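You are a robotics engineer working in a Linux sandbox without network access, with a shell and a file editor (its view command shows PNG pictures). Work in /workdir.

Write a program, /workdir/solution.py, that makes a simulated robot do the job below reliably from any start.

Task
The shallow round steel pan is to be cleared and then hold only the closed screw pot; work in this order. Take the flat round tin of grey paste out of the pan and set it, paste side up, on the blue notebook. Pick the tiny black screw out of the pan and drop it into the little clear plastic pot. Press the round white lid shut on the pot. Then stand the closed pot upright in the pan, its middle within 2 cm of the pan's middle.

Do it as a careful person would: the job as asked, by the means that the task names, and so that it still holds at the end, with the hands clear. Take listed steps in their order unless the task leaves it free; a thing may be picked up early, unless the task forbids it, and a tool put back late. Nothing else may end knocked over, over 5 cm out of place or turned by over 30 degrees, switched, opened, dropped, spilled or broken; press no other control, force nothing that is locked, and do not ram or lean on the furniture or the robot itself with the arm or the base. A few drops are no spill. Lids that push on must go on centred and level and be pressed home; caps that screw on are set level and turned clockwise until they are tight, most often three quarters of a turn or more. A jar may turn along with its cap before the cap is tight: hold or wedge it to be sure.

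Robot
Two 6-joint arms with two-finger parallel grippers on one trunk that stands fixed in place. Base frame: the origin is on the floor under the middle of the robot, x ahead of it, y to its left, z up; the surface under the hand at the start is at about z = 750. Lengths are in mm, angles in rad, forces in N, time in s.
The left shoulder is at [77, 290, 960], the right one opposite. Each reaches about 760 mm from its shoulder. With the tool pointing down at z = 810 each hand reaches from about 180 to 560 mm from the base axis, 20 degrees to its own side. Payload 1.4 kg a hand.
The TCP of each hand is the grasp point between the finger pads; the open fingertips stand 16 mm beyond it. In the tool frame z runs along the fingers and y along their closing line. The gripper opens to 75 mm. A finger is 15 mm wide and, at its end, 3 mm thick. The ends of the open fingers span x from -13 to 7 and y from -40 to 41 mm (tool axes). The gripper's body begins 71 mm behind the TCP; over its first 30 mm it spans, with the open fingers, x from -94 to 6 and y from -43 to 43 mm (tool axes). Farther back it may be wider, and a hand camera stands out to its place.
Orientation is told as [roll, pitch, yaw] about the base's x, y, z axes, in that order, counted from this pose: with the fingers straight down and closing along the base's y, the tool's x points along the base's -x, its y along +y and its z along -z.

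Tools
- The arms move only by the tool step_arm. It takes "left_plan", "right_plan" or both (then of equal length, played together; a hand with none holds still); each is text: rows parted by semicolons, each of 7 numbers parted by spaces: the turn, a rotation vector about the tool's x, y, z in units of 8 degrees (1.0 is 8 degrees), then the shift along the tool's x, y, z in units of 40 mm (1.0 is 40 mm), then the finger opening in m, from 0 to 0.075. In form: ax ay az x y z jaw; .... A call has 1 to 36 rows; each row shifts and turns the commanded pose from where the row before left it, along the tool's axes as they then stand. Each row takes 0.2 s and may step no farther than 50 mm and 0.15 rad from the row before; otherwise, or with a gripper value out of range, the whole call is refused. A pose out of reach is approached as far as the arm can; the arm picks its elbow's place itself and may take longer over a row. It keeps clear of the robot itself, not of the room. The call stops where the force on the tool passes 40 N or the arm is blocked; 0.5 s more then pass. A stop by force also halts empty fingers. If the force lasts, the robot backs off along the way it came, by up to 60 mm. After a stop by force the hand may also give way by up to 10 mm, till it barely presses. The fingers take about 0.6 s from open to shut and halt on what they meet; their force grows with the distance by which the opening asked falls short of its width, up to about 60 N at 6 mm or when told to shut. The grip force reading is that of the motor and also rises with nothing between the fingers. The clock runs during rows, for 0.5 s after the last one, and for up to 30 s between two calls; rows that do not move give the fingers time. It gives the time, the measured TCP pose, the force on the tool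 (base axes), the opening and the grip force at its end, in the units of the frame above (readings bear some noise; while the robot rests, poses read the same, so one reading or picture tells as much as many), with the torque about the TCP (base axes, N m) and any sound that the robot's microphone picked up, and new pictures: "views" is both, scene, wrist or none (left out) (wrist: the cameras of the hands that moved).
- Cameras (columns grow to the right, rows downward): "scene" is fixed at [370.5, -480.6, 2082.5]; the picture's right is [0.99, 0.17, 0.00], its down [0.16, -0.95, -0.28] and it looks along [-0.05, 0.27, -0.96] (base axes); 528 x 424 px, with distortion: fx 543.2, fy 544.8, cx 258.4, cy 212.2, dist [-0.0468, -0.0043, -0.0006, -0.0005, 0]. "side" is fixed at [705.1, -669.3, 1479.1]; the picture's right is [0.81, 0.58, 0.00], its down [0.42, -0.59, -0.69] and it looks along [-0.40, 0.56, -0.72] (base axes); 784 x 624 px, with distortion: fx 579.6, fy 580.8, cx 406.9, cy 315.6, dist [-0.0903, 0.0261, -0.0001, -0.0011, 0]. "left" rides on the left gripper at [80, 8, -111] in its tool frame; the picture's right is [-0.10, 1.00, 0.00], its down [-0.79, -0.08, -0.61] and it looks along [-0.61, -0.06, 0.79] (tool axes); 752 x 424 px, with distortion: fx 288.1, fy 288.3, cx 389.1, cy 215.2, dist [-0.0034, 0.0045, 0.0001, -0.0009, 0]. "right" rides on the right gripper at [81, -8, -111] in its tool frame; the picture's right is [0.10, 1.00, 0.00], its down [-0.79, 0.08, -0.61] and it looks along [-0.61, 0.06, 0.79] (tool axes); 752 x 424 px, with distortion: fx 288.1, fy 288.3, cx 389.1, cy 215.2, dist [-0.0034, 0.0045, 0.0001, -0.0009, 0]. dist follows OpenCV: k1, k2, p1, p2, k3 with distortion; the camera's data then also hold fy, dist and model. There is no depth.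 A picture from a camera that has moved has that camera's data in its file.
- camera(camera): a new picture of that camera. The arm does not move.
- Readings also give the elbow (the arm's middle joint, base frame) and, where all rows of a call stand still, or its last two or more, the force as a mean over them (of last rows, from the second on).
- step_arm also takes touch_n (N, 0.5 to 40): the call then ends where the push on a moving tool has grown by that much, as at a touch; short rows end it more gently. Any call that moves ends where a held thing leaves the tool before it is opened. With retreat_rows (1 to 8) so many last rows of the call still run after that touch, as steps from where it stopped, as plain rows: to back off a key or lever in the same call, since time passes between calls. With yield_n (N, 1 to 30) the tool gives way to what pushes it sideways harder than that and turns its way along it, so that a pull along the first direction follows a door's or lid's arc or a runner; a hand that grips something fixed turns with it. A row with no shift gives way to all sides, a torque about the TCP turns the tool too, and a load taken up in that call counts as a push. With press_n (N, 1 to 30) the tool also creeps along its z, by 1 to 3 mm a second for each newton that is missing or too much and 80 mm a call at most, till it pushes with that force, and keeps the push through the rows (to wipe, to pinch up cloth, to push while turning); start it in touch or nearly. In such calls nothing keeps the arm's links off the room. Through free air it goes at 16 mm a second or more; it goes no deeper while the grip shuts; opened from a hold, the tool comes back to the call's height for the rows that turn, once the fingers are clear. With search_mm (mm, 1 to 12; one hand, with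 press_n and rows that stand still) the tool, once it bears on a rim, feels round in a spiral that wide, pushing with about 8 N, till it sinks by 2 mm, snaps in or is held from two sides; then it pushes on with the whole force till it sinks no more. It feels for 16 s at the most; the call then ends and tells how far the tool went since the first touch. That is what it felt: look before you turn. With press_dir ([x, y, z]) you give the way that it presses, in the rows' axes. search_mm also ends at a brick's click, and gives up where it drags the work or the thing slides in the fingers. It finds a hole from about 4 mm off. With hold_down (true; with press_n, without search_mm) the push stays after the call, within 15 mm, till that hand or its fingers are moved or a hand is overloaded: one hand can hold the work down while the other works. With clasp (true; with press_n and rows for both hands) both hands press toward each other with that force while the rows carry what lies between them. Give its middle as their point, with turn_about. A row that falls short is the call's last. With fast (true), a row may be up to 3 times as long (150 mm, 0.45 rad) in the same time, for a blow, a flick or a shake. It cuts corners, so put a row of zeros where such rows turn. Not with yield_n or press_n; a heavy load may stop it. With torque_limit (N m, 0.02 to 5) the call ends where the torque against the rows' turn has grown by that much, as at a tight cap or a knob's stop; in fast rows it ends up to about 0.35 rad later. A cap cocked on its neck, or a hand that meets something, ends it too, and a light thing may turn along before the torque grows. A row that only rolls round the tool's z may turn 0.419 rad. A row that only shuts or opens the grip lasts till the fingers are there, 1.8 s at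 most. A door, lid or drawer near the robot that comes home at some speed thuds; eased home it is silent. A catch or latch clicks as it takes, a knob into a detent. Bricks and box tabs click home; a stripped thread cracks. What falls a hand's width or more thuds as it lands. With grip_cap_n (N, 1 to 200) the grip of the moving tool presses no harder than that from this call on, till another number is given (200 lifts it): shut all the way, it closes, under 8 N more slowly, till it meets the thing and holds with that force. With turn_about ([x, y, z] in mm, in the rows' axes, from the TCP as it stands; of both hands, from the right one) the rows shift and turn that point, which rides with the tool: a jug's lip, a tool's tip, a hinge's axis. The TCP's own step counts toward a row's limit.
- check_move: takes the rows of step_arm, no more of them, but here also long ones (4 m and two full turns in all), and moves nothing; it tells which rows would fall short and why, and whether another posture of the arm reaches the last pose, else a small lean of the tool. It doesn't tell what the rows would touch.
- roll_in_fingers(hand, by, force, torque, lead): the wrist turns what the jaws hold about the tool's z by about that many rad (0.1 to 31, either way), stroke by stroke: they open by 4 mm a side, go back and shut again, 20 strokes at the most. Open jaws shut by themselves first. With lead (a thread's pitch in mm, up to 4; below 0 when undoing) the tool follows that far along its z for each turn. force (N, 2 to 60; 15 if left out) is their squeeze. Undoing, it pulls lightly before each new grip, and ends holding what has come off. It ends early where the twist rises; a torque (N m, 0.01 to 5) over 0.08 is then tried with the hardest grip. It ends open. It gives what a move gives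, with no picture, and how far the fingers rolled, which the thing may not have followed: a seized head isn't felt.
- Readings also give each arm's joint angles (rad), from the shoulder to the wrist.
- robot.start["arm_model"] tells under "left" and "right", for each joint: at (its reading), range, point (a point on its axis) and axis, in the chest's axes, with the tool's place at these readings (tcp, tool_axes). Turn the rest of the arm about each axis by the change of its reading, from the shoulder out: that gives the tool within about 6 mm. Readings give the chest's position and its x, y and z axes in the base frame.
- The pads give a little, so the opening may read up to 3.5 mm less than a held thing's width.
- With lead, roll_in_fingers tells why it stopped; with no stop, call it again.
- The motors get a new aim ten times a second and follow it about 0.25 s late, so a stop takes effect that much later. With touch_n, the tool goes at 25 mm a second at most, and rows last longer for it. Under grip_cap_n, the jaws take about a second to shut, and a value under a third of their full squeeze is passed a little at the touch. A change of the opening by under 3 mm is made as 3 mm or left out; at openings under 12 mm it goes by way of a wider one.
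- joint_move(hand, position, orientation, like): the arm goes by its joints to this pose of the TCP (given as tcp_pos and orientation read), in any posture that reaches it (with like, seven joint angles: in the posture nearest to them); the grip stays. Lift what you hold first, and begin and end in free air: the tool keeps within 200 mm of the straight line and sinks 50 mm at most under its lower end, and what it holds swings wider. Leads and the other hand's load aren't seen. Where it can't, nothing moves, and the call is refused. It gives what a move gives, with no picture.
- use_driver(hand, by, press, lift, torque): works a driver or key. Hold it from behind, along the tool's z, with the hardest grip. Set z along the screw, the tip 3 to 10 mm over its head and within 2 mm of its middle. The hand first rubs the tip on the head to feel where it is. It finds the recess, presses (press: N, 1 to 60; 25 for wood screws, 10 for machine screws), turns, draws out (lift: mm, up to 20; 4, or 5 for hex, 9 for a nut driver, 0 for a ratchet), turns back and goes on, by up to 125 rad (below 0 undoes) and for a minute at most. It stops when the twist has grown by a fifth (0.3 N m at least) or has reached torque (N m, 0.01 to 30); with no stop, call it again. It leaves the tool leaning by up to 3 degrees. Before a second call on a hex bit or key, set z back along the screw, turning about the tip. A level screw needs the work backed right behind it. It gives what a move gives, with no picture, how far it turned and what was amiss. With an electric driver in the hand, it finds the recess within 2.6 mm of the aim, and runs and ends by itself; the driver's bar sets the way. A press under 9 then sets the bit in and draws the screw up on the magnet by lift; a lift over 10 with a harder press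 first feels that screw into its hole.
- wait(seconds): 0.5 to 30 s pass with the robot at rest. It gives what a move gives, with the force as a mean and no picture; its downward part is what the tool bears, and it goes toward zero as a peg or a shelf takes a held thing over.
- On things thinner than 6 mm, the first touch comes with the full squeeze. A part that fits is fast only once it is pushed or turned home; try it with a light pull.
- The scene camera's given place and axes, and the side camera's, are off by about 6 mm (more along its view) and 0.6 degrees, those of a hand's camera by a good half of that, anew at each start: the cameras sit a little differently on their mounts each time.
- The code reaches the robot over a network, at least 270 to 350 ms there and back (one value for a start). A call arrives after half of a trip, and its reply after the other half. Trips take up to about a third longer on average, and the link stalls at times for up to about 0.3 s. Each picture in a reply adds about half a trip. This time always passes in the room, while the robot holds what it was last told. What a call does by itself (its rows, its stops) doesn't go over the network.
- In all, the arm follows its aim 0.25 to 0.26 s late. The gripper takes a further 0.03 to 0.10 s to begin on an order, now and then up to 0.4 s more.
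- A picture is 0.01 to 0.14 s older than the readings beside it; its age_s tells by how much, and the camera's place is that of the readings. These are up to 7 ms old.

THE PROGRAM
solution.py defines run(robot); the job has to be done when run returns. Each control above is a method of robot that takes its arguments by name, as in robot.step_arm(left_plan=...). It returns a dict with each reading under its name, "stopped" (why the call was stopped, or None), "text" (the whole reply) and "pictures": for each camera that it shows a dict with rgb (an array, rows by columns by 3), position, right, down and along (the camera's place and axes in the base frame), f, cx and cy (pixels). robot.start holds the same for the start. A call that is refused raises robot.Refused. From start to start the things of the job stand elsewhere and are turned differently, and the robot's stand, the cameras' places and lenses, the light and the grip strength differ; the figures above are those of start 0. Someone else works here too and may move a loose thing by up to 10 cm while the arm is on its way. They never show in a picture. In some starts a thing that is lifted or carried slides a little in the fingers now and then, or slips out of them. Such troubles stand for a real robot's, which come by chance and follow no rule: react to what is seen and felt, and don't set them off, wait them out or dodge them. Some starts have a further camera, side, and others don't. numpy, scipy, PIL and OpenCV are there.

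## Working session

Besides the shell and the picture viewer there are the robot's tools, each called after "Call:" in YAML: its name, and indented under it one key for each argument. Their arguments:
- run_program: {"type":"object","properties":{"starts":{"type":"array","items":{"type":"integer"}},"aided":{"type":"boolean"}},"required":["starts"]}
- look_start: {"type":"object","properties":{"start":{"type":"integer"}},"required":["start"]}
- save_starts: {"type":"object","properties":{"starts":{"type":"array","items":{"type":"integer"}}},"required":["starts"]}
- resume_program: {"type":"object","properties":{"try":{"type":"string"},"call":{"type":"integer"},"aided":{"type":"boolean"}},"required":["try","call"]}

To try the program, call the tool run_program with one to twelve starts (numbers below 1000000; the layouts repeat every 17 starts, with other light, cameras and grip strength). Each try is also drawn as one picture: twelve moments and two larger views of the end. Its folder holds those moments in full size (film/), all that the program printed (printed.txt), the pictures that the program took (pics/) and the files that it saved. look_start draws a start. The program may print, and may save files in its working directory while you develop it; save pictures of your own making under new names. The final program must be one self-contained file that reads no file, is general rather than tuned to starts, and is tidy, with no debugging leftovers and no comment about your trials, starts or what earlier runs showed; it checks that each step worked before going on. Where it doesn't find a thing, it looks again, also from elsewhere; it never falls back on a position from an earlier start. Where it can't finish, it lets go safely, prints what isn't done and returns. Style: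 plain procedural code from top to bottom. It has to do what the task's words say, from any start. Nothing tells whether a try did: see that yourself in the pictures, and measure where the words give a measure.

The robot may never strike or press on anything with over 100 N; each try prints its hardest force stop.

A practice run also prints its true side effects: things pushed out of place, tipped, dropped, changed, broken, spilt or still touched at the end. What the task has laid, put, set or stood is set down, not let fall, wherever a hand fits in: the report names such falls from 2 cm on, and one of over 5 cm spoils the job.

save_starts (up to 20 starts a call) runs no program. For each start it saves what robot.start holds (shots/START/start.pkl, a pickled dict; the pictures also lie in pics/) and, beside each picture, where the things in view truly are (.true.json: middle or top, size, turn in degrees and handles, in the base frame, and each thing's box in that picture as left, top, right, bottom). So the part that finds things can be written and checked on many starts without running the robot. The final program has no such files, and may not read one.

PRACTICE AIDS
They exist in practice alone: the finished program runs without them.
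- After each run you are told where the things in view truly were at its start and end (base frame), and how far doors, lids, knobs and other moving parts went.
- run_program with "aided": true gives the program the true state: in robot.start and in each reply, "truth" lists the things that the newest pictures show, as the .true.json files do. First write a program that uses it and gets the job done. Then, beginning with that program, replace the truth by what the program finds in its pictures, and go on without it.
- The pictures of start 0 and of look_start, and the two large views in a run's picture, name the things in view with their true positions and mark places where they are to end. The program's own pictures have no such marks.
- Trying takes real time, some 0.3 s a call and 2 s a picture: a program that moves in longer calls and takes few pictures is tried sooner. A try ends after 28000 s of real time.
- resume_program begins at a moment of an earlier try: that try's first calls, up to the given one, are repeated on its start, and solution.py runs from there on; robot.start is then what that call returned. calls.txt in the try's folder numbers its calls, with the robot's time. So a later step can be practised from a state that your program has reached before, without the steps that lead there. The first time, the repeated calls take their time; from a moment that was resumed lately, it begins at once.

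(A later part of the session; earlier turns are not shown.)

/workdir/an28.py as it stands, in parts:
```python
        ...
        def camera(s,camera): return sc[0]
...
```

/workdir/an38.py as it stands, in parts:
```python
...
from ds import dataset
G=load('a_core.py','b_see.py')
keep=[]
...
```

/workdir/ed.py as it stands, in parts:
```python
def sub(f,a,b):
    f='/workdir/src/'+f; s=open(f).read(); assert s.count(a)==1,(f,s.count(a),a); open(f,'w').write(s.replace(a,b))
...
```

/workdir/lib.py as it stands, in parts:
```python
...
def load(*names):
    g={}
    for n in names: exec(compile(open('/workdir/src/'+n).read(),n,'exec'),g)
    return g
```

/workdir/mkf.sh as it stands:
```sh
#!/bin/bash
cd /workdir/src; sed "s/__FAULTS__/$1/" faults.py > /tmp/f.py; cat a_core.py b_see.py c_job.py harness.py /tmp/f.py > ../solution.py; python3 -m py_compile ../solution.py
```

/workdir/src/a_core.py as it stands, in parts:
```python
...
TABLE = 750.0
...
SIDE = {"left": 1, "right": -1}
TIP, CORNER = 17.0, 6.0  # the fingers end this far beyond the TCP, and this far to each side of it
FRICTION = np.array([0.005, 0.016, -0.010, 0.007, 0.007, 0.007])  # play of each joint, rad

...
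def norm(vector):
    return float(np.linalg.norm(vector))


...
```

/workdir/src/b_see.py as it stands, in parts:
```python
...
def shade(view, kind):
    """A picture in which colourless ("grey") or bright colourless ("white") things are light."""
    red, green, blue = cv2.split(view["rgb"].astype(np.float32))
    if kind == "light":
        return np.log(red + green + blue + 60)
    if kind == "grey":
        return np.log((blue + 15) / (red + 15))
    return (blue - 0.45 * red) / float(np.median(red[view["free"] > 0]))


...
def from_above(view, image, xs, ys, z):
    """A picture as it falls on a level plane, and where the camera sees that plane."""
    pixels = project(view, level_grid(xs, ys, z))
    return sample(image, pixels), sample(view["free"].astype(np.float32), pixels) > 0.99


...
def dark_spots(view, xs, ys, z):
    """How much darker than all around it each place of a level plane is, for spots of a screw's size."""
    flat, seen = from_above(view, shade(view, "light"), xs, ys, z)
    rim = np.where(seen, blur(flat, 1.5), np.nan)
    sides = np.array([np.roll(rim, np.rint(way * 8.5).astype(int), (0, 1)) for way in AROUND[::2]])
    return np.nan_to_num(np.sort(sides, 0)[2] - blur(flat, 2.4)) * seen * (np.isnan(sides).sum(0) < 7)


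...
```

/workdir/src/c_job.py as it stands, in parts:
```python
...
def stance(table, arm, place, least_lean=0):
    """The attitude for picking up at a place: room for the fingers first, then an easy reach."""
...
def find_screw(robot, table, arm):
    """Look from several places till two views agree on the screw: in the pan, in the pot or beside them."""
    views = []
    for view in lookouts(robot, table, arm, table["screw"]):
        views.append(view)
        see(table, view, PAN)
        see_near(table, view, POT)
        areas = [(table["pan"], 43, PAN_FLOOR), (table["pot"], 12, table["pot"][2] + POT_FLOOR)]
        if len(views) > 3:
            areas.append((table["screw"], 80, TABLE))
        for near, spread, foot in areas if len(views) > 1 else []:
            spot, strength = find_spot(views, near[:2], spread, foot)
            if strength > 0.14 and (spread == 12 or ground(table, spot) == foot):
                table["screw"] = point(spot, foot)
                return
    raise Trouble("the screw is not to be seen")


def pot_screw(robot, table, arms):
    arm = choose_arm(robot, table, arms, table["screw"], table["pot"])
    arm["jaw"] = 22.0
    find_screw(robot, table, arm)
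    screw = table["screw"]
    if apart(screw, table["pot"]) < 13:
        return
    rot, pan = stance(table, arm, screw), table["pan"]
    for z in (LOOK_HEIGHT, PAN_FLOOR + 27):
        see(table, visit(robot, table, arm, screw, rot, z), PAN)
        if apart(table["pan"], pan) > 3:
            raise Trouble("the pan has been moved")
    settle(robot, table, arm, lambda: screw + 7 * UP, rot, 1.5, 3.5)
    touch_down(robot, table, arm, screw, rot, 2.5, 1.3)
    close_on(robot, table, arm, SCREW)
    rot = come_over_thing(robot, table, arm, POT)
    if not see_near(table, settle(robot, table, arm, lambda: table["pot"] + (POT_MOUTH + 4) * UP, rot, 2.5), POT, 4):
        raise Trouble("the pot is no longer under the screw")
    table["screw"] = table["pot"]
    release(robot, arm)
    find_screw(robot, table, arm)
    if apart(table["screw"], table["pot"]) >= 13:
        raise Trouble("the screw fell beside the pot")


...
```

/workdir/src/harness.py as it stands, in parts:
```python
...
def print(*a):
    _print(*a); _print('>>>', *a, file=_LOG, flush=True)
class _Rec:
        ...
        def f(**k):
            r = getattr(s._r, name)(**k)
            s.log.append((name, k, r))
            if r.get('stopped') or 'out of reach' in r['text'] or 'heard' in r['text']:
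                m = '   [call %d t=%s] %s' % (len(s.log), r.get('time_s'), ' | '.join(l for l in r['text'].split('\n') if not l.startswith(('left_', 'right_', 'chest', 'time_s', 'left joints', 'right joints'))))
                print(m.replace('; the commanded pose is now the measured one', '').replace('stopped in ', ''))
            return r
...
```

```bash
cd /workdir && python3 - <<'EOF'
from ed import *
sub('b_see.py','''    """A picture in which colourless ("grey") or bright colourless ("white") things are light."""
''','''    """A picture in which things stand out for being "light", "grey", both ("white"), or light or brown ("warm")."""
''')
sub('b_see.py','''    if kind == "grey":
''','''    if kind == "warm":
        return shade(view, "light") - shade(view, "grey")
    if kind == "grey":
''')
sub('b_see.py','''    flat, seen = from_above(view, shade(view, "light"), xs, ys, z)
    rim''','''    flat, seen = from_above(view, shade(view, "warm"), xs, ys, z)
    rim''')
sub('b_see.py','How much darker than all around','How much blacker than all around')
sub('c_job.py','if strength > 0.14 and','if strength > (0.33 if foot == TABLE else 0.14) and')
sub('c_job.py','rot, pan = stance(table, arm, screw), table["pan"]','rot, pan = stance(table, arm, screw, FLAT_LEAN), table["pan"]')
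sub('a_core.py','FRICTION = ','FLAT_LEAN = 8  # at this lean in degrees their ends lie flat on the ground\nFRICTION = ')
EOF
cat > an40.py <<'EOF'
import pickle,cv2,numpy as np
from lib import load
G=load('a_core.py','b_see.py')
np.set_printoptions(precision=2,suppress=True,linewidth=200)
K=pickle.load(open('/tmp/screws.pkl','rb'))
R=[(G['find_spot'](k['views'],k['places']['pan'][:2],43,760),k) for k in K if k['kind']=='pan']
print('pan',np.percentile([r[0][1] for r in R],[0,5,20,50]),'err',np.percentile([np.linalg.norm(r[0][0]-r[1]['screw']) for r in R],[50,90,100]),[len(k['views']) for r,k in R])
print('empty pan',np.percentile([G['find_spot'](k['views'],k['places']['pan'][:2],43,760)[1] for k in K if k['kind']!='pan'],[50,90,100]))
print([(k['name'][-3:],k['kind'],k['tilt']) for k in K if k['name'].startswith('018') and k['kind']!='pot'])
EOF
python3 an40.py
python3 - <<'EOF'
import pickle,numpy as np,sys
sys.path.insert(0,'/workdir')
from lib import load
G=load('a_core.py')
# lowest corner against lean
for l in (0,4,8,12,16):
    R=G['attitude'](0,l); print(l,[round(float((R@np.array(c))[2]),2) for c in ((-5.7,0,16.2),(6.3,0,14.6))], G['tip_offset'](R).round(2))
EOF
cat > src/resume.py <<'EOF'

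# ======== resume (dev)
_RES, _SKIP = __RESUME__
for _n in _SKIP: globals()[_n] = lambda *a: None
_run0 = _run
def _run(robot):
    s0 = _pk.load(open('/workdir/runs/%s/log.pkl' % _RES, 'rb'))[0]
    pics = {h: robot.camera(camera=h)['pictures'][h] for h in SIDE}
    robot.start = {**s0, **robot.wait(seconds=0.5), 'pictures': pics}
    _run0(robot)
EOF
cat > mkr.sh <<'EOF'
#!/bin/bash
# mkr.sh "('018_start137',['move_tin'])" "[faults]"
cd /workdir/src; sed "s/__FAULTS__/${2:-[]}/" faults.py > /tmp/f.py; sed "s/__RESUME__/$1/" resume.py > /tmp/r.py; cat a_core.py b_see.py c_job.py harness.py /tmp/f.py /tmp/r.py > ../solution.py; python3 -m py_compile ../solution.py
EOF
chmod +x mkr.sh; ./mkr.sh "('018_start137',['move_tin','shut_pot','stand_pot'])"; sed -n 90,100p runs/018_start137/calls.txt | cut -c1-100
```

```text
pan [0.17 0.2  0.23 0.31] err [0.45 1.3  1.89] [2, 2, 2, 2, 2, 2, 2, 2, 2, 2, 2, 2, 2, 2, 2, 2, 2, 2, 2, 2, 2, 2, 2, 2, 2, 2, 2, 2, 2, 2, 2, 2, 2, 2, 2, 2, 2, 2, 2, 2, 2, 2, 2, 2, 2, 2]
empty pan [0.02 0.03 0.06]
[('130', 'pan', 0), ('130', 'pan', 0), ('131', 'pan', 0), ('131', 'table', 0), ('131', 'table', 0), ('131', 'table', 0), ('131', 'table', 0), ('132', 'pan', 0), ('132', 'table', 0), ('132', 'table', 0), ('132', 'table', 0), ('132', 'table', 0), ('133', 'pan', 0), ('133', 'table', 61), ('134', 'pan', 0), ('134', 'table', 61), ('136', 'pan', 0), ('136', 'table', 61), ('137', 'pan', 0), ('137', 'pan', 180), ('137', 'pan', 180), ('137', 'pan', 180), ('137', 'pan', 180)]
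0 [-16.2, -14.6] [  0.   0. -17.]
4 [-15.76, -15.0] [  1.19   0.   -17.38]
8 [-15.25, -15.33] [  2.37   0.   -17.67]
12 [-14.66, -15.59] [  3.53   0.   -17.88]
16 [-14.0, -15.77] [  4.69   0.   -18.  ]
90 239.2 s step_arm
91 241.0 s step_arm
92 244.1 s step_arm
93 246.3 s step_arm
94 248.6 s step_arm
95 254.2 s step_arm
96 254.6 s camera
97 260.8 s step_arm
98 261.1 s camera
99 268.4 s step_arm
100 268.7 s camera
```

```bash
cd /workdir && python3 - <<'EOF'
import pickle
for s in (137,131,132):
    start,log,views=pickle.load(open('runs/018_start%d/log.pkl'%s,'rb'))
    print(s,[(i+1,r['left_finger_gap'],r['left_finger_force']) for i,(n,k,r) in enumerate(log) if r.get('left_finger_gap',99)<5])
EOF
```

```text
137 [(85, 3.6, 23.8), (87, 3.6, 23.9), (88, 3.6, 24.4), (90, 0.0, 0.1), (107, 3.6, 22.6), (109, 0.3, 54.8), (127, 3.8, 22.0), (129, 0.3, 54.5), (145, 3.6, 23.5), (147, 0.0, 47.8), (171, 3.6, 23.1), (173, 0.3, 55.0)]
131 [(86, 3.8, 24.1), (88, 3.8, 24.9), (89, 3.8, 25.0), (91, 0.0, 0.2), (115, 0.0, 24.0), (138, 0.0, 31.7), (159, 0.0, 29.6), (183, 0.0, 0.5)]
132 [(71, 3.8, 23.9), (73, 3.8, 23.6), (74, 3.8, 23.6), (76, 0.0, 14.5), (103, 0.0, 28.7), (124, 0.0, 31.9), (146, 0.0, 33.5), (168, 0.0, 30.5)]
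```

```bash
cd /workdir && ls && cat mk.sh mkf.sh mkr.sh && cat src/a_core.py
```

```text
__pycache__
after.sh
an1.py
an10.py
an11.py
an12.py
an13.py
an14.py
an15.py
an16.py
an17.py
an18.py
an19.py
an2.py
an20.py
an21.py
an22.py
an23.py
an24.py
an25.py
an26.py
an27.py
an28.py
an29.py
an3.py
an30.py
an31.py
an32.py
an33.py
an34.py
an35.py
an36.py
an37.py
an38.py
an39.py
an4.py
an40.py
an5.py
an6.py
an7.py
an8.py
an9.py
ba.py
crops.py
dev.py
ds.py
ed.py
jumps.py
kin.py
lib.py
loc.py
mk.sh
mkf.sh
mkr.sh
mont.py
pics
runs
shots
slides.py
solution.py
src
src_v0
start0
summ.py
t1.py
t2.py
tr.sh
v
vis.py
#!/bin/bash
cd /workdir/src; cat "$@" > ../solution.py; python3 -m py_compile ../solution.py
#!/bin/bash
cd /workdir/src; sed "s/__FAULTS__/$1/" faults.py > /tmp/f.py; cat a_core.py b_see.py c_job.py harness.py /tmp/f.py > ../solution.py; python3 -m py_compile ../solution.py
#!/bin/bash
# mkr.sh "('018_start137',['move_tin'])" "[faults]"
cd /workdir/src; sed "s/__FAULTS__/${2:-[]}/" faults.py > /tmp/f.py; sed "s/__RESUME__/$1/" resume.py > /tmp/r.py; cat a_core.py b_see.py c_job.py harness.py /tmp/f.py /tmp/r.py > ../solution.py; python3 -m py_compile ../solution.py
"""Clear the steel pan, shut the screw into its pot and stand the pot in the pan.

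The motor readings are centimetres and degrees away from the true pose of a hand, so every hand
picture is placed on a map of the table top by the grain of the wood and the pattern of the cloth.
The things and the fingertips are measured in those pictures. Lengths are in mm.
"""
import cv2
import numpy as np

TABLE = 750.0
MAP_X, MAP_Y = (170, 780), (-540, 640)
UP = np.array([0.0, 0.0, 1.0])
TOOL_DOWN = np.diag([-1.0, 1.0, -1.0])
JOINTS = [0, 1, 3, 4, 5, 6]
SIDE = {"left": 1, "right": -1}
TIP, CORNER = 17.0, 6.0  # the fingers end this far beyond the TCP, and this far to each side of it
FLAT_LEAN = 8  # at this lean in degrees their ends lie flat on the ground
FRICTION = np.array([0.005, 0.016, -0.010, 0.007, 0.007, 0.007])  # play of each joint, rad


class Trouble(Exception):
    """A step could not be done."""


# ---------------------------------------------------------------- geometry

def turn(vector):
    return cv2.Rodrigues(np.asarray(vector, float))[0]


def turn_of(matrix):
    return cv2.Rodrigues(np.asarray(matrix, float))[0].ravel()


def norm(vector):
    return float(np.linalg.norm(vector))


def rotation_of(roll, pitch, yaw):
    return turn([0, 0, yaw]) @ turn([0, pitch, 0]) @ turn([roll, 0, 0]) @ TOOL_DOWN


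def attitude(heading, lean):
    """Tool axes for a heading and a forward lean in degrees; the closing line stays level."""
    return rotation_of(0.0, -np.radians(lean), np.radians(heading))


def lean_of(rot):
    return -np.degrees(np.arcsin(rot[2, 0]))


def point(xy, z):
    return np.array([xy[0], xy[1], z], float)


# ---------------------------------------------------------------- arm model

def new_arm(start, hand):
    model = start["arm_model"][hand]
    chest, origin = turn(turn_of(np.array(start["chest axes"]).T)), np.array(start["chest position"])
    axes = np.array(model["axis"])[JOINTS] @ chest.T
    limits = np.array(model["range"])[JOINTS] + [0.04, -0.04]
    limits[2, 0] = 0.55  # never a stretched elbow
    arm = {"hand": hand, "at": np.array(model["at"])[JOINTS], "limits": limits,
           "points": np.array(model["point"])[JOINTS] @ chest.T + origin,
           "axes": axes / np.linalg.norm(axes, axis=1)[:, None],
           "tcp": chest @ model["tcp"] + origin,
           "tool": turn(turn_of(chest @ np.array(model["tool_axes"]).T)),
           "bias": np.zeros(6), "sense": np.zeros(6), "jaw": 75.0, "mount": np.zeros(3), "error": (np.zeros(3), np.zeros(3)),
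           "placed": False, "ready": False, "parked": False, "adrift": False, "snapped": False, "load": None}
    take_reading(arm, start)
    (pos, rot), arm["aim"] = arm["read"], arm["q"]
    view = new_view(start["pictures"][hand])
    arm["camera"] = (rot.T @ (view["centre"] - pos), rot.T @ view["axes"])
    return arm


def forward(arm, q):
    """Position, axes and Jacobian of the tool at the joint angles q."""
    rot, shift, points, axes = np.eye(3), np.zeros(3), [], []
    for origin, axis, angle in zip(arm["points"], arm["axes"], q - arm["at"]):
        points.append(rot @ origin + shift)
        axes.append(rot @ axis)
        step = turn(axis * angle)
        shift, rot = shift + rot @ (origin - step @ origin), rot @ step
    pos, axes = rot @ arm["tcp"] + shift, np.array(axes)
    return pos, rot @ arm["tool"], np.vstack([np.cross(axes, pos - points).T, axes.T])


def inverse(arm, pos, rot, q, slack=0.0):
    """Joint angles nearest to a pose, and how far they miss it; the lean gives way first."""
    low, high = arm["limits"][:, 0] + slack, arm["limits"][:, 1] - slack
    weight = np.array([1, 1, 1, 60, 60, 60.0])
    for _ in range(40):
        here, axes, jacobian = forward(arm, q)
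        miss = weight * np.r_[pos - here, turn_of(rot @ axes.T)]
        jacobian = jacobian * weight[:, None]
        for _ in range(3):
            step = np.linalg.solve(jacobian.T @ jacobian + 30 * np.eye(6), jacobian.T @ miss)
            barred = ((q <= low) & (step < 0)) | ((q >= high) & (step > 0))
            if not barred.any():
                break
            jacobian[:, barred] = 0
        q = np.clip(q + step * min(1.0, 0.3 / max(np.abs(step).max(), 1e-9)), low, high)
        if np.abs(step).max() < 2e-5:
            break
    return q, norm(miss)


def take_reading(arm, reply):
    hand = arm["hand"]
    arm["read"] = (np.array(reply[hand + "_tcp_pos"]), rotation_of(*reply[hand + "_orientation"]))
    arm["q"] = inverse(arm, *arm["read"], np.array(reply[hand + "_joint angles"])[JOINTS], -0.3)[0]
    arm["gap"] = reply[hand + "_finger_gap"]
    arm["snapped"] |= any(sound in str(reply.get("heard")) for sound in ("snap", "click"))


def swing(arm, pos):
    """Axes of the upright plane in which the arm reaches for pos."""
    out = pos - arm["points"][0]
    return turn([0, 0, np.arctan2(out[1], out[0])])


def to_true(arm, pos, rot):
    """Where the hand truly is at a read pose, by the error that its last picture showed."""
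    plane = swing(arm, pos)
    return pos + plane @ arm["error"][0], turn(plane @ arm["error"][1]) @ rot


def to_read(arm, pos, rot):
    plane = swing(arm, pos - swing(arm, pos) @ arm["error"][0])
    return pos - plane @ arm["error"][0], turn(-plane @ arm["error"][1]) @ rot


def pose(arm):
    return to_true(arm, *arm["read"])


def tip_offset(rot):
    """From the TCP to the middle between the fingertips, at the height of their lowest corner."""
    return rot[:, 2] * TIP - UP * CORNER * abs(rot[2, 0])


def tips(arm):
    pos, rot = pose(arm)
    return pos + tip_offset(rot)


# ---------------------------------------------------------------- motion

def row(before, after, jaw):
    spin = np.degrees(turn_of(before[1].T @ after[1])) / 8
    shift = before[1].T @ (after[0] - before[0]) / 40
    return " ".join("%.5f" % v for v in (*spin, *shift, jaw / 1000))


def play(robot, arm, aims, **options):
    """Lead the arm through a list of joint aims."""
    steps = [arm["aim"]]
    for aim in aims:
        (here, axes, _), (pos, rot, _) = forward(arm, steps[-1]), forward(arm, aim)
        parts = 1 + int(max(norm(pos - here) / 44, norm(turn_of(rot @ axes.T)) / 0.13))
        arm["sense"] = np.where(np.abs(aim - steps[-1]) > 1e-4, np.sign(aim - steps[-1]), arm["sense"])
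        steps += list(np.linspace(steps[-1], aim, parts + 1)[1:])
    for first in range(0, len(steps) - 1, 36):
        part = steps[first:first + 37]
        poses = [forward(arm, q)[:2] for q in part]
        rows = [row(before, after, arm["jaw"]) for before, after in zip(poses, poses[1:])]
        reply = robot.step_arm(**{arm["hand"] + "_plan": "; ".join(rows)}, views="none", **options)
        take_reading(arm, reply)
        stopped = reply["stopped"] or ("out of reach" if "out of reach" in reply["text"] else None)
        arm["adrift"] |= bool(stopped) or "press_n" in options
        arm["aim"] = arm["q"] + arm["bias"] if arm["adrift"] else part[-1]
        if stopped:
            raise Trouble("the %s arm stopped: %s" % (arm["hand"], stopped))


def way_to(arm, tip, rot, stride):
    """Joint angles along the straight way that takes the fingertips to a true place."""
    here, axes = arm["read"]
    pos, rot = to_read(arm, np.asarray(tip, float) - tip_offset(rot), rot)
    spin = turn_of(rot @ axes.T)
    count = int(np.ceil(max(norm(pos - here) / stride, norm(spin) / 0.08, 3)))
    way = [arm["q"]]
    for share in np.arange(1, count + 1) / count:
        way.append(inverse(arm, here + share * (pos - here), turn(share * spin) @ axes, way[-1])[0])
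    return np.array(way)


def led(arm, way):
    """Aims for a way, in which each moving joint is led by as much as its friction holds it back."""
    leads = arm["bias"] + np.abs(FRICTION) * 0.8 * np.tanh(np.diff(way, axis=0) / 0.0005)
    take_up = np.linspace(arm["aim"], way[0] + leads[0], 4)[1:]
    return [*take_up, *(way[1:] + leads), way[-1] + leads[-1]]


def move(robot, arm, tip, rot, stride=25.0):
    """Take the fingertips straight to a place."""
    play(robot, arm, led(arm, way_to(arm, tip, rot, stride)))


def move_exactly(robot, arm, tip, rot, stride=25.0):
    """Move, then let a dying to and fro shake off the friction; what is left over is sag."""
    way = way_to(arm, tip, rot, stride)
    middle = way[-1] + arm["bias"]
    shaking = [middle + FRICTION * (2 - k / 4) * (-1) ** k for k in range(8) for _ in range(2)]
    play(robot, arm, led(arm, way) + shaking + [middle])
    if arm["adrift"]:
        arm["aim"], arm["adrift"] = arm["q"] + arm["bias"], False
    else:
        arm["bias"] = np.clip(arm["bias"] + 0.6 * (way[-1] - arm["q"]), -0.05, 0.05)


def tip_jacobian(arm):
    jacobian = forward(arm, arm["q"])[2]
    return np.vstack([jacobian[:3] + np.cross(jacobian[3:].T, tip_offset(pose(arm)[1])).T, jacobian[3:]])


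def inch(robot, arm, tip, rot):
    """A short slow move with as few of the heavy joints as will do, for they stick the most."""
    axes, lever = pose(arm)[1], tip_jacobian(arm) * np.repeat([1, 12], 3)[:, None]
    miss = np.r_[tip - tips(arm), 12 * turn_of(rot @ axes.T)]
    for joints in ([3, 4], [1, 3, 4], [0, 1, 3, 4, 5], [0, 1, 2, 3, 4, 5]):
        need = np.zeros(6)
        need[joints] = np.linalg.lstsq(lever[:, joints], miss, rcond=None)[0]
        left = miss - lever @ need
        if abs(left[2]) < 0.9 and norm(left[3:]) < 12 * np.radians(2.0):
            break
    if np.abs(need).max() > 0.15:
        move(robot, arm, tip, rot, 5.0)
    else:
        play(robot, arm, led(arm, np.linspace(arm["q"], arm["q"] + need, 4 + int(norm(miss[:3]) / 3))))


def nudge(robot, arm, shift):
    """Shift the fingertips sideways by the wrist alone, rather too little than too much."""
    need = np.zeros(6)
    need[3:5] = np.linalg.solve(tip_jacobian(arm)[:2, 3:5], shift[:2])
    need[np.abs(need) < 0.0012] = 0
    turning_back = need * arm["sense"] < 0
    play(robot, arm, np.linspace(arm["aim"], arm["aim"] + 0.8 * need + 0.004 * np.sign(need) * turning_back, 5)[1:])


def grip(robot, arm, jaw, **options):
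    arm["jaw"] = jaw
    play(robot, arm, [arm["aim"]] * 4, **options)


# ---------------------------------------------------------------- cameras

def new_view(picture):
    return {"rgb": picture["rgb"], "centre": np.array(picture["position"], float),
            "axes": turn(turn_of(np.array([picture["right"], picture["down"], picture["along"]]).T)),
            "lens": np.array([[picture["f"], 0, picture["cx"]],
                              [0, picture.get("fy", picture["f"]), picture["cy"]], [0, 0, 1.0]]),
            "dist": np.array(picture.get("dist", np.zeros(5)), float),
            "free": np.ones(picture["rgb"].shape[:2], np.uint8)}


def project(view, points):
    """Pixels of points; those behind the camera or far to its side land outside the picture."""
    local = ((np.asarray(points) - view["centre"]) @ view["axes"]).astype(np.float32)
    depth = np.maximum(local[..., 2], 1e-3)
    x, y = local[..., 0] / depth, local[..., 1] / depth
    k1, k2, p1, p2, k3 = view["dist"].tolist()
    r2 = np.minimum(x * x + y * y, 3.0)
    bend = 1 + r2 * (k1 + r2 * (k2 + r2 * k3))
    x, y = np.clip(x, -9, 9), np.clip(y, -9, 9)
    (fx, _, cx), (_, fy, cy) = view["lens"][:2].tolist()
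    return np.stack([fx * (x * bend + 2 * p1 * x * y + p2 * (r2 + 2 * x * x)) + cx,
                     fy * (y * bend + 2 * p2 * x * y + p1 * (r2 + 2 * y * y)) + cy], -1)


def rays(view, pixels):
    flat = cv2.undistortPoints(np.asarray(pixels, float).reshape(-1, 1, 2), view["lens"], view["dist"])
    return np.c_[flat.reshape(-1, 2), np.ones(len(flat))] @ view["axes"].T


def sample(image, pixels):
    return cv2.remap(image, pixels[..., 0], pixels[..., 1], cv2.INTER_LINEAR)


def level_grid(xs, ys, z):
    x, y = np.meshgrid(xs, ys, indexing="ij")
    return np.stack([x, y, np.full(x.shape, z)], -1)


def blur(image, sigma, mask=None):
    if mask is None:
        return cv2.GaussianBlur(image, (0, 0), sigma)
    return blur(image * mask, sigma) / np.maximum(blur(mask, sigma), 1e-3)


def hide(view, points):
    cv2.fillConvexPoly(view["free"], cv2.convexHull(project(view, points).astype(np.int32)), 0)


def hide_gripper(view, arm):
    """Mark the parts of a hand picture that the gripper itself fills."""
    pos, rot = arm["read"]
    finger = np.array([(9, -2, 19), (9, 5, 19), (-8, -2, 18), (12, 25, -45), (12, 28, -70), (12, 9, -92),
                       (12, -2, -92), (-60, -2, -55)]) + [0, arm["gap"] / 2, 0]
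    body = np.array([(x, y, z) for y in (-38, 38) for x, z in ((18, -69), (22, -105))])
    for shape in (finger, finger * [1, -1, 1], body):
        hide(view, (shape + arm["mount"]) @ rot.T + pos)


# ---------------------------------------------------------------- map of the table top

def read_table(view):
    """Add to a view which of its pixels show bare wood or cloth, and their brightness."""
    red, green, blue = cv2.split(blur(view["rgb"].astype(np.float32), 1.2))
    bare = (red > 1.12 * blue + 4) & (red > 1.02 * green) & (view["free"] > 0)
    bare &= red > 0.45 * (np.median(red[bare]) if bare.any() else 255)
    view["bare"] = cv2.erode(bare.astype(np.uint8), np.ones((5, 5), np.uint8), borderValue=0)
    view["light"] = blur(np.log(view["rgb"][..., :2].sum(2, dtype=np.float32) + 20), 0.7)


def grain(view, cell=1.0, border=0):
    """The pattern of the table top as seen from above, and how much each place of it counts."""
    grid = level_grid(*(np.arange(low - border, high + border, cell) for low, high in (MAP_X, MAP_Y)), TABLE)
    pixels = project(view, grid)
    depth = (grid - view["centre"]) @ view["axes"][:, 2]
    coarse = (depth ** 2 / view["lens"][0, 0] / (view["centre"][2] - TABLE)).astype(np.float32)
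    mask = ((sample(view["bare"], pixels) > 0) & (coarse < 3.5)).astype(np.float32)
    light = sample(view["light"], pixels)
    return (blur(light, 1.0, mask) - blur(light, 4.0, mask)) * mask, mask / np.maximum(coarse, 0.8) ** 4


def map_scale(table):
    """How much larger than life the map is, by the pan's size in it."""
    return float(np.median(table["scales"] or [1.0]))


def add_to_map(table, view):
    pattern, weight = grain(view)
    table["sum"] = table.get("sum", 0) + pattern * weight
    table["weight"] = table.get("weight", 0) + weight


def match_patches(table, view, reach, half=16, stride=18):
    """Rays of the view, the places of the map that they meet and how well each place is pinned."""
    pattern, weight = grain(view)
    known = table["sum"] / np.maximum(table["weight"], 1e-9)
    cover = cv2.blur(((weight > 0) & (table["weight"] > 0)).astype(np.float32), (2 * half + 1,) * 2)
    edge, found = half + reach, []
    for i in range(edge, pattern.shape[0] - edge, stride):
        for j in range(edge, pattern.shape[1] - edge, stride):
            if cover[i, j] < 0.85 or weight[i, j] == 0:
                continue
            score = cv2.matchTemplate(known[i - edge:i + edge + 1, j - edge:j + edge + 1],
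                                      pattern[i - half:i + half + 1, j - half:j + half + 1], cv2.TM_CCOEFF_NORMED)
            a, b = np.unravel_index(score.argmax(), score.shape)
            if score[a, b] < 0.5 or min(a, b) == 0 or max(a, b) == 2 * reach:
                continue
            s = score[a - 1:a + 2, b - 1:b + 2].astype(float)
            twist = (s[2, 2] + s[0, 0] - s[0, 2] - s[2, 0]) / 4
            sharp, ways = np.linalg.eigh([[2 * s[1, 1] - s[2, 1] - s[0, 1], -twist],
                                          [-twist, 2 * s[1, 1] - s[1, 2] - s[1, 0]]])
            sharp = np.maximum(sharp, 0)
            fine = ways @ np.clip(ways.T @ [s[2, 1] - s[0, 1], s[1, 2] - s[1, 0]] / 2 / (sharp + 1e-3), -1, 1)
            pin = (ways * np.sqrt(np.maximum(sharp - 0.1 * sharp[1], 0) * 25 / (1.05 - s[1, 1]))).T
            seen = np.array([MAP_X[0] + i, MAP_Y[0] + j])
            found.append(np.r_[(point(seen, TABLE) - view["centre"]) @ view["axes"],
                               seen + [a - reach, b - reach] + fine, pin.ravel() * min(weight[i, j], 1) ** 0.25])
    found = np.array(found).reshape(-1, 9)
    return found[:, :3], found[:, 3:5], found[:, 5:].reshape(-1, 2, 2)


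def fit_view(view, matches, guess, reach):
    """Move the camera till its rays meet their places. Returns how many of them do."""
    local, places, pins = matches
    for step in range(12):
        ray = local @ view["axes"].T
        ray *= ((TABLE - view["centre"][2]) / ray[:, 2])[:, None]
        miss = np.einsum("nij,nj->ni", pins, (view["centre"] + ray)[:, :2] - places)
        slide = np.zeros((len(ray), 2, 3))
        slide[:, 0, 0] = slide[:, 1, 1] = 1
        slide[:, :, 2] = -ray[:, :2] / ray[:, 2:]
        size = np.linalg.norm(miss, axis=1)
        trust = 1 / (1 + (size / max(1.5, 2 * reach * 0.7 ** step)) ** 2)
        jacobian = (pins @ np.concatenate([slide, np.cross(ray[:, None], slide)], 2) * trust[:, None, None]).reshape(-1, 6)
        stiff = np.repeat([1 / 6.0, 1 / 0.02], 3) ** 2
        off = np.r_[view["centre"] - guess[0], turn_of(view["axes"] @ guess[1].T)]
        change = np.linalg.solve(jacobian.T @ jacobian + np.diag(stiff),
                                 -jacobian.T @ (miss * trust[:, None]).ravel() - stiff * off)
        view["centre"], view["axes"] = view["centre"] + change[:3], turn(change[3:]) @ view["axes"]
    return int((size < 1.2).sum())


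def place_roughly(table, view, pivot):
    """Try every likely lean and shift of the camera against the overhead picture."""
    known, best = np.tanh(12 * grain(table["scene"], 4.0, 40)[0]), (-1.0,)
    centre, axes = view["centre"], view["axes"]
    for spin in np.radians(np.mgrid[-9:10:3, -9:10:3, -6:7:3].reshape(3, -1).T):
        view["centre"], view["axes"] = pivot + turn(spin) @ (centre - pivot), turn(spin) @ axes
        seen = np.tanh(12 * grain(view, 4.0)[0])
        score = cv2.matchTemplate(known, seen, cv2.TM_CCORR) / max(norm(seen), 1.0)
        if score.max() > best[0]:
            shift = 4.0 * np.array(np.unravel_index(score.argmax(), score.shape)) - 40
            best = (score.max(), view["centre"] + point(shift, 0), view["axes"])
    view["centre"], view["axes"] = best[1:]


def likeness(table, view):
    """How well the whole of a view agrees with the map, up to 1; the cloth's pattern repeats in places."""
    pattern, weight = grain(view)
    both = (weight > 0) & (table["weight"] > 0)
    seen, known = np.tanh(25 * pattern[both]), np.tanh(25 * table["sum"][both] / table["weight"][both])
    return float(seen @ known / max(norm(seen) * norm(known), 1e-9))


def look(robot, table, arm):
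    """A hand picture with the camera's true place; it also renews the arm's error."""
    view = new_view(robot.camera(camera=arm["hand"])["pictures"][arm["hand"]])
    offset, aim = arm["camera"]
    rot = view["axes"] @ aim.T
    pos = view["centre"] - rot @ offset
    arm["read"], offset = (pos, rot), (offset - arm["mount"]) * map_scale(table)
    hide_gripper(view, arm)
    read_table(view)
    true_pos, true_rot = pose(arm)
    expected = (true_pos + true_rot @ offset, true_rot @ aim)
    for rough in (False, True) if arm["placed"] else (True,):
        view["centre"], view["axes"] = expected
        if rough:
            place_roughly(table, view, true_pos)
        for reach in (26, 8, 4):
            matches = match_patches(table, view, reach)
            agree = fit_view(view, matches, (view["centre"], view["axes"]), reach)
        view["placed"] = agree >= max(35, 0.4 * len(matches[0])) and likeness(table, view) > 0.46
        if view["placed"]:
            plane, true_rot = swing(arm, pos), view["axes"] @ aim.T
            arm["error"] = (plane.T @ (view["centre"] - true_rot @ offset - pos), plane.T @ turn_of(true_rot @ rot.T))
            arm["placed"] = True
            add_to_map(table, view)
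            return view
    view["centre"], view["axes"] = expected
    return view
```

```bash
cd /workdir && cat src/b_see.py
```

```text
# ---------------------------------------------------------------- finding things

# A thing is known by one circle: its radius, its height over the foot and how it stands out.
PAN = dict(name="pan", radius=56.5, height=31.0, shade="grey", form="disc", step=0.15, sure=0.6)
TIN = dict(name="tin", radius=20.6, height=12.0, shade="light", form="rim", step=0.12, sure=0.58,
           width=42.0, squeeze=20, pinch=2.0)
POT = dict(name="pot", radius=16.1, height=15.3, shade="white", form="ring", step=0.12, sure=0.45)
LID = dict(name="lid", radius=18.5, height=7.2, shade="white", form="disc", step=0.3, sure=0.55,
           width=37.0, squeeze=25, pinch=0.5)
SHUT_POT = dict(LID, name="shut pot", height=23.7, pinch=11.0)
SCREW = dict(name="screw", height=4.0, width=5.0, squeeze=20)
PAN_FLOOR, NOTEBOOK_TOP = TABLE + 10, TABLE + 13
POT_FLOOR, POT_SEAT, POT_MOUTH = 3.0, 17.5, 21.0  # over the pot's foot; a loose lid rests at the seat
CARRY_HEIGHT, LOOK_HEIGHT = TABLE + 41, TABLE + 70
AROUND = np.array([[np.cos(a), np.sin(a)] for a in np.arange(40) * np.pi / 20])


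def shade(view, kind):
    """A picture in which things stand out for being "light", "grey", both ("white"), or light or brown ("warm")."""
    red, green, blue = cv2.split(view["rgb"].astype(np.float32))
    if kind == "light":
        return np.log(red + green + blue + 60)
    if kind == "warm":
        return shade(view, "light") - shade(view, "grey")
    if kind == "grey":
        return np.log((blue + 15) / (red + 15))
    return (blue - 0.45 * red) / float(np.median(red[view["free"] > 0]))


def is_near(view):
    return view["centre"][2] < TABLE + 250


def from_above(view, image, xs, ys, z):
    """A picture as it falls on a level plane, and where the camera sees that plane."""
    pixels = project(view, level_grid(xs, ys, z))
    return sample(image, pixels), sample(view["free"].astype(np.float32), pixels) > 0.99


def contrast(thing, core, inner, on, outer):
    if thing["form"] == "disc":
        return inner - outer
    if thing["form"] == "plain":
        return np.abs(inner - outer) - 2 * np.abs(inner - core)
    if thing["form"] == "rim":
        return on - (inner + np.minimum(on, outer)) / 2
    return on - np.maximum(inner, outer)


def find_circle(view, thing, near, spread, foot, scale):
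    """Middle of a thing's circle within spread (x, y) of near, its size against the true one, and how much of it shows."""
    if foot == PAN_FLOOR and thing["form"] == "disc" and is_near(view):
        thing = dict(thing, shade="light", form="plain", step=0.04)  # steel may be lighter or darker than the lid
    z, radius = TABLE + (foot + thing["height"] - TABLE) * scale, thing["radius"] * scale
    image = blur(shade(view, thing["shade"]), 0.6)
    edge, band = int(radius) + 6, np.clip(1.5 * (view["centre"][2] - z) / view["lens"][0, 0], 2.5, 4.0)
    xs, ys = (np.arange(-int(s) - edge, int(s) + edge + 1) + n for n, s in zip(near, np.broadcast_to(spread, 2)))
    flat, seen = from_above(view, image, xs, ys, z)
    flat[~seen] = np.nan
    votes = count = 0
    for way in AROUND:
        steps = [np.rint(way * (radius + d)).astype(int) + edge for d in (-2.5 * band, -band, 0, band)]
        parts = [flat[i:i + len(xs) - 2 * edge, j:j + len(ys) - 2 * edge] for i, j in steps]
        vote = np.tanh(contrast(thing, *parts) / thing["step"])
        votes, count = votes + np.nan_to_num(vote), count + np.isfinite(vote)
    score = votes / np.maximum(count, 0.7 * len(AROUND))
    i, j = np.unravel_index(score.argmax(), score.shape)
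    middle, fitted = fit_circle(view, image, thing, np.array([xs[i + edge], ys[j + edge]]), radius, z)
    return middle, fitted / radius, float(score[i, j])


def fit_circle(view, image, thing, middle, radius, z):
    """Middle and radius of a circle to a fraction of a pixel."""
    for reach in (3.0, 1.5):
        along = np.arange(-reach - 2, reach + 2.01, 0.1)
        spots = middle + AROUND[:, None] * (radius + along)[None, :, None]
        pixels = project(view, np.dstack([spots, np.full(spots.shape[:2], z)]))
        cut = cv2.GaussianBlur(sample(image, pixels), (0, 0), 3, sigmaY=0.01)
        if thing["form"] == "disc":
            size = cut[:, 14:-26] - cut[:, 26:-14]
        elif thing["form"] == "plain":
            size = np.abs(cut[:, 14:-26] - cut[:, 26:-14])
        else:
            size = cut[:, 20:-20] - (cut[:, :-40] + cut[:, 40:]) / 2
        peak = size.argmax(1)
        weight = np.tanh(np.maximum(size.max(1), 0) / thing["step"]) * (peak > 0) * (peak < size.shape[1] - 1)
        weight *= sample(view["free"].astype(np.float32), pixels).min(1) > 0.99
        model, change = np.c_[AROUND, np.ones(len(AROUND))], np.zeros(3)
        for scale in (2.0, 1.0, 0.5, 0.3, 0.3):
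            trust = weight / (1 + ((along[20 + peak] - model @ change) / scale) ** 2)
            change = np.linalg.solve(model.T * trust @ model + 0.05 * np.eye(3), model.T * trust @ along[20 + peak])
        middle, radius = middle + change[:2], radius + change[2]
    return middle, radius


def find_slide(view, thing, foot):
    """How much lower than foot a held round thing hangs, by the far edge of its top, and how surely."""
    away = (foot - view["centre"])[:2]
    ways = np.c_[AROUND, np.zeros(len(AROUND))][AROUND @ away > 0.6 * norm(away)]
    slides, image = np.arange(-3, 7.1, 0.25), blur(shade(view, "grey"), 0.6)
    tops = foot + (thing["height"] - slides)[:, None, None] * UP
    inner, outer = (sample(image, project(view, tops + ways * (thing["radius"] + d))) for d in (-1.2, 1.2))
    score = np.tanh((inner - outer) / 0.4).mean(1)
    weight = np.maximum(score - 0.7 * score.max(), 1e-9)
    return float(slides @ weight / weight.sum()), float(score.max())


def dark_spots(view, xs, ys, z):
    """How much blacker than all around it each place of a level plane is, for spots of a screw's size."""
    flat, seen = from_above(view, shade(view, "warm"), xs, ys, z)
    rim = np.where(seen, blur(flat, 1.5), np.nan)
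    sides = np.array([np.roll(rim, np.rint(way * 8.5).astype(int), (0, 1)) for way in AROUND[::2]])
    return np.nan_to_num(np.sort(sides, 0)[2] - blur(flat, 2.4)) * seen * (np.isnan(sides).sum(0) < 7)


def find_spot(views, near, spread, foot):
    """The best dark spot within spread of near that two views agree on, and its strength."""
    xs, ys = (np.arange(-spread - 6, spread + 6.1, 0.5) + n for n in near)
    marks = [cv2.dilate(dark_spots(view, xs, ys, foot + 3), np.ones((3, 3))) for view in views]
    score = blur(np.sort(marks, 0)[-2], 1.0)
    inside = np.hypot(*np.meshgrid(xs - near[0], ys - near[1], indexing="ij")) < spread
    i, j = np.unravel_index(np.where(inside, score, -9).argmax(), score.shape)
    part = np.maximum(score[i - 5:i + 6, j - 5:j + 6] - score[i, j] / 3, 0) + 1e-9
    return np.array([xs[i - 5:i + 6] @ part.sum(1), ys[j - 5:j + 6] @ part.sum(0)]) / part.sum(), float(score[i, j])


def notebook_room(view):
    """Outline of the notebook's visible part, the map's places and how far each lies inside it."""
    xs, ys = np.arange(MAP_X[0] - 60, MAP_X[1], 2.0), np.arange(*MAP_Y, 2.0)
    flat, seen = from_above(view, view["rgb"].astype(np.float32), xs, ys, NOTEBOOK_TOP)
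    red, green, blue = cv2.split(blur(flat, 0.8))
    cover = seen & (blue > 1.3 * red + 5) & (blue > 1.2 * green) & (blue - green > 1.1 * (green - red))
    cover = cv2.morphologyEx(cover.astype(np.uint8), cv2.MORPH_OPEN, np.ones((7, 7)))
    patches = cv2.findContours(cover, cv2.RETR_EXTERNAL, cv2.CHAIN_APPROX_SIMPLE)[0]
    hull = cv2.convexHull(max(patches, key=cv2.contourArea))[:, 0] if patches else np.zeros((3, 2), np.int32)
    inside = cv2.fillConvexPoly(np.zeros_like(cover), hull, 1)
    room = 2 * cv2.distanceTransform(np.pad(inside, 1), cv2.DIST_L2, 5)[1:-1, 1:-1]
    outline = np.c_[xs[hull[:, 1]], ys[hull[:, 0]]].astype(np.float32)
    return outline, level_grid(xs, ys, 0)[..., :2].reshape(-1, 2), room.ravel()


def find_fingers(view, arm):
    """Where the open fingers truly sit under the hand's camera, from the outlines of their ends."""
    corners = np.array([(-29.7, 0.5, -11.4), (-5.7, -0.2, 16.2), (6.3, -0.2, 14.6), (6.3, 2.3, 14.6), (7.7, 5.5, -9.4)])
    spots, ways = [], []
    for side in (1, -1):
        shape = (corners + [0, arm["gap"] / 2, 0]) * [1, side, 1]
        for start, end, count in zip(shape, shape[1:], (8, 4, 3, 10)):
            spots += [start + (end - start) * (k + 1) / (count + 1) for k in range(count)]
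            ways += [side * (end - start) / norm(end - start)] * count
    view = dict(view, centre=arm["camera"][0], axes=arm["camera"][1])
    along = project(view, np.add(spots, ways)) - project(view, spots)
    out = (along[:, ::-1] * [1, -1] / np.linalg.norm(along, axis=1)[:, None]).astype(np.float32)
    image, mount = blur(view["rgb"].max(2).astype(np.float32), 0.7), np.zeros(3)
    for step, count in ((1.0, 10), (0.2, 7)):
        trials = mount + step * np.mgrid[(slice(-count, count + 1),) * 3].reshape(3, -1).T
        pixels = project(view, spots + trials[:, None])
        score = np.tanh((sample(image, pixels + out) - sample(image, pixels - out)) / 60).mean(1)
        mount = trials[score.argmax()]
    return mount, float(score.max())
```

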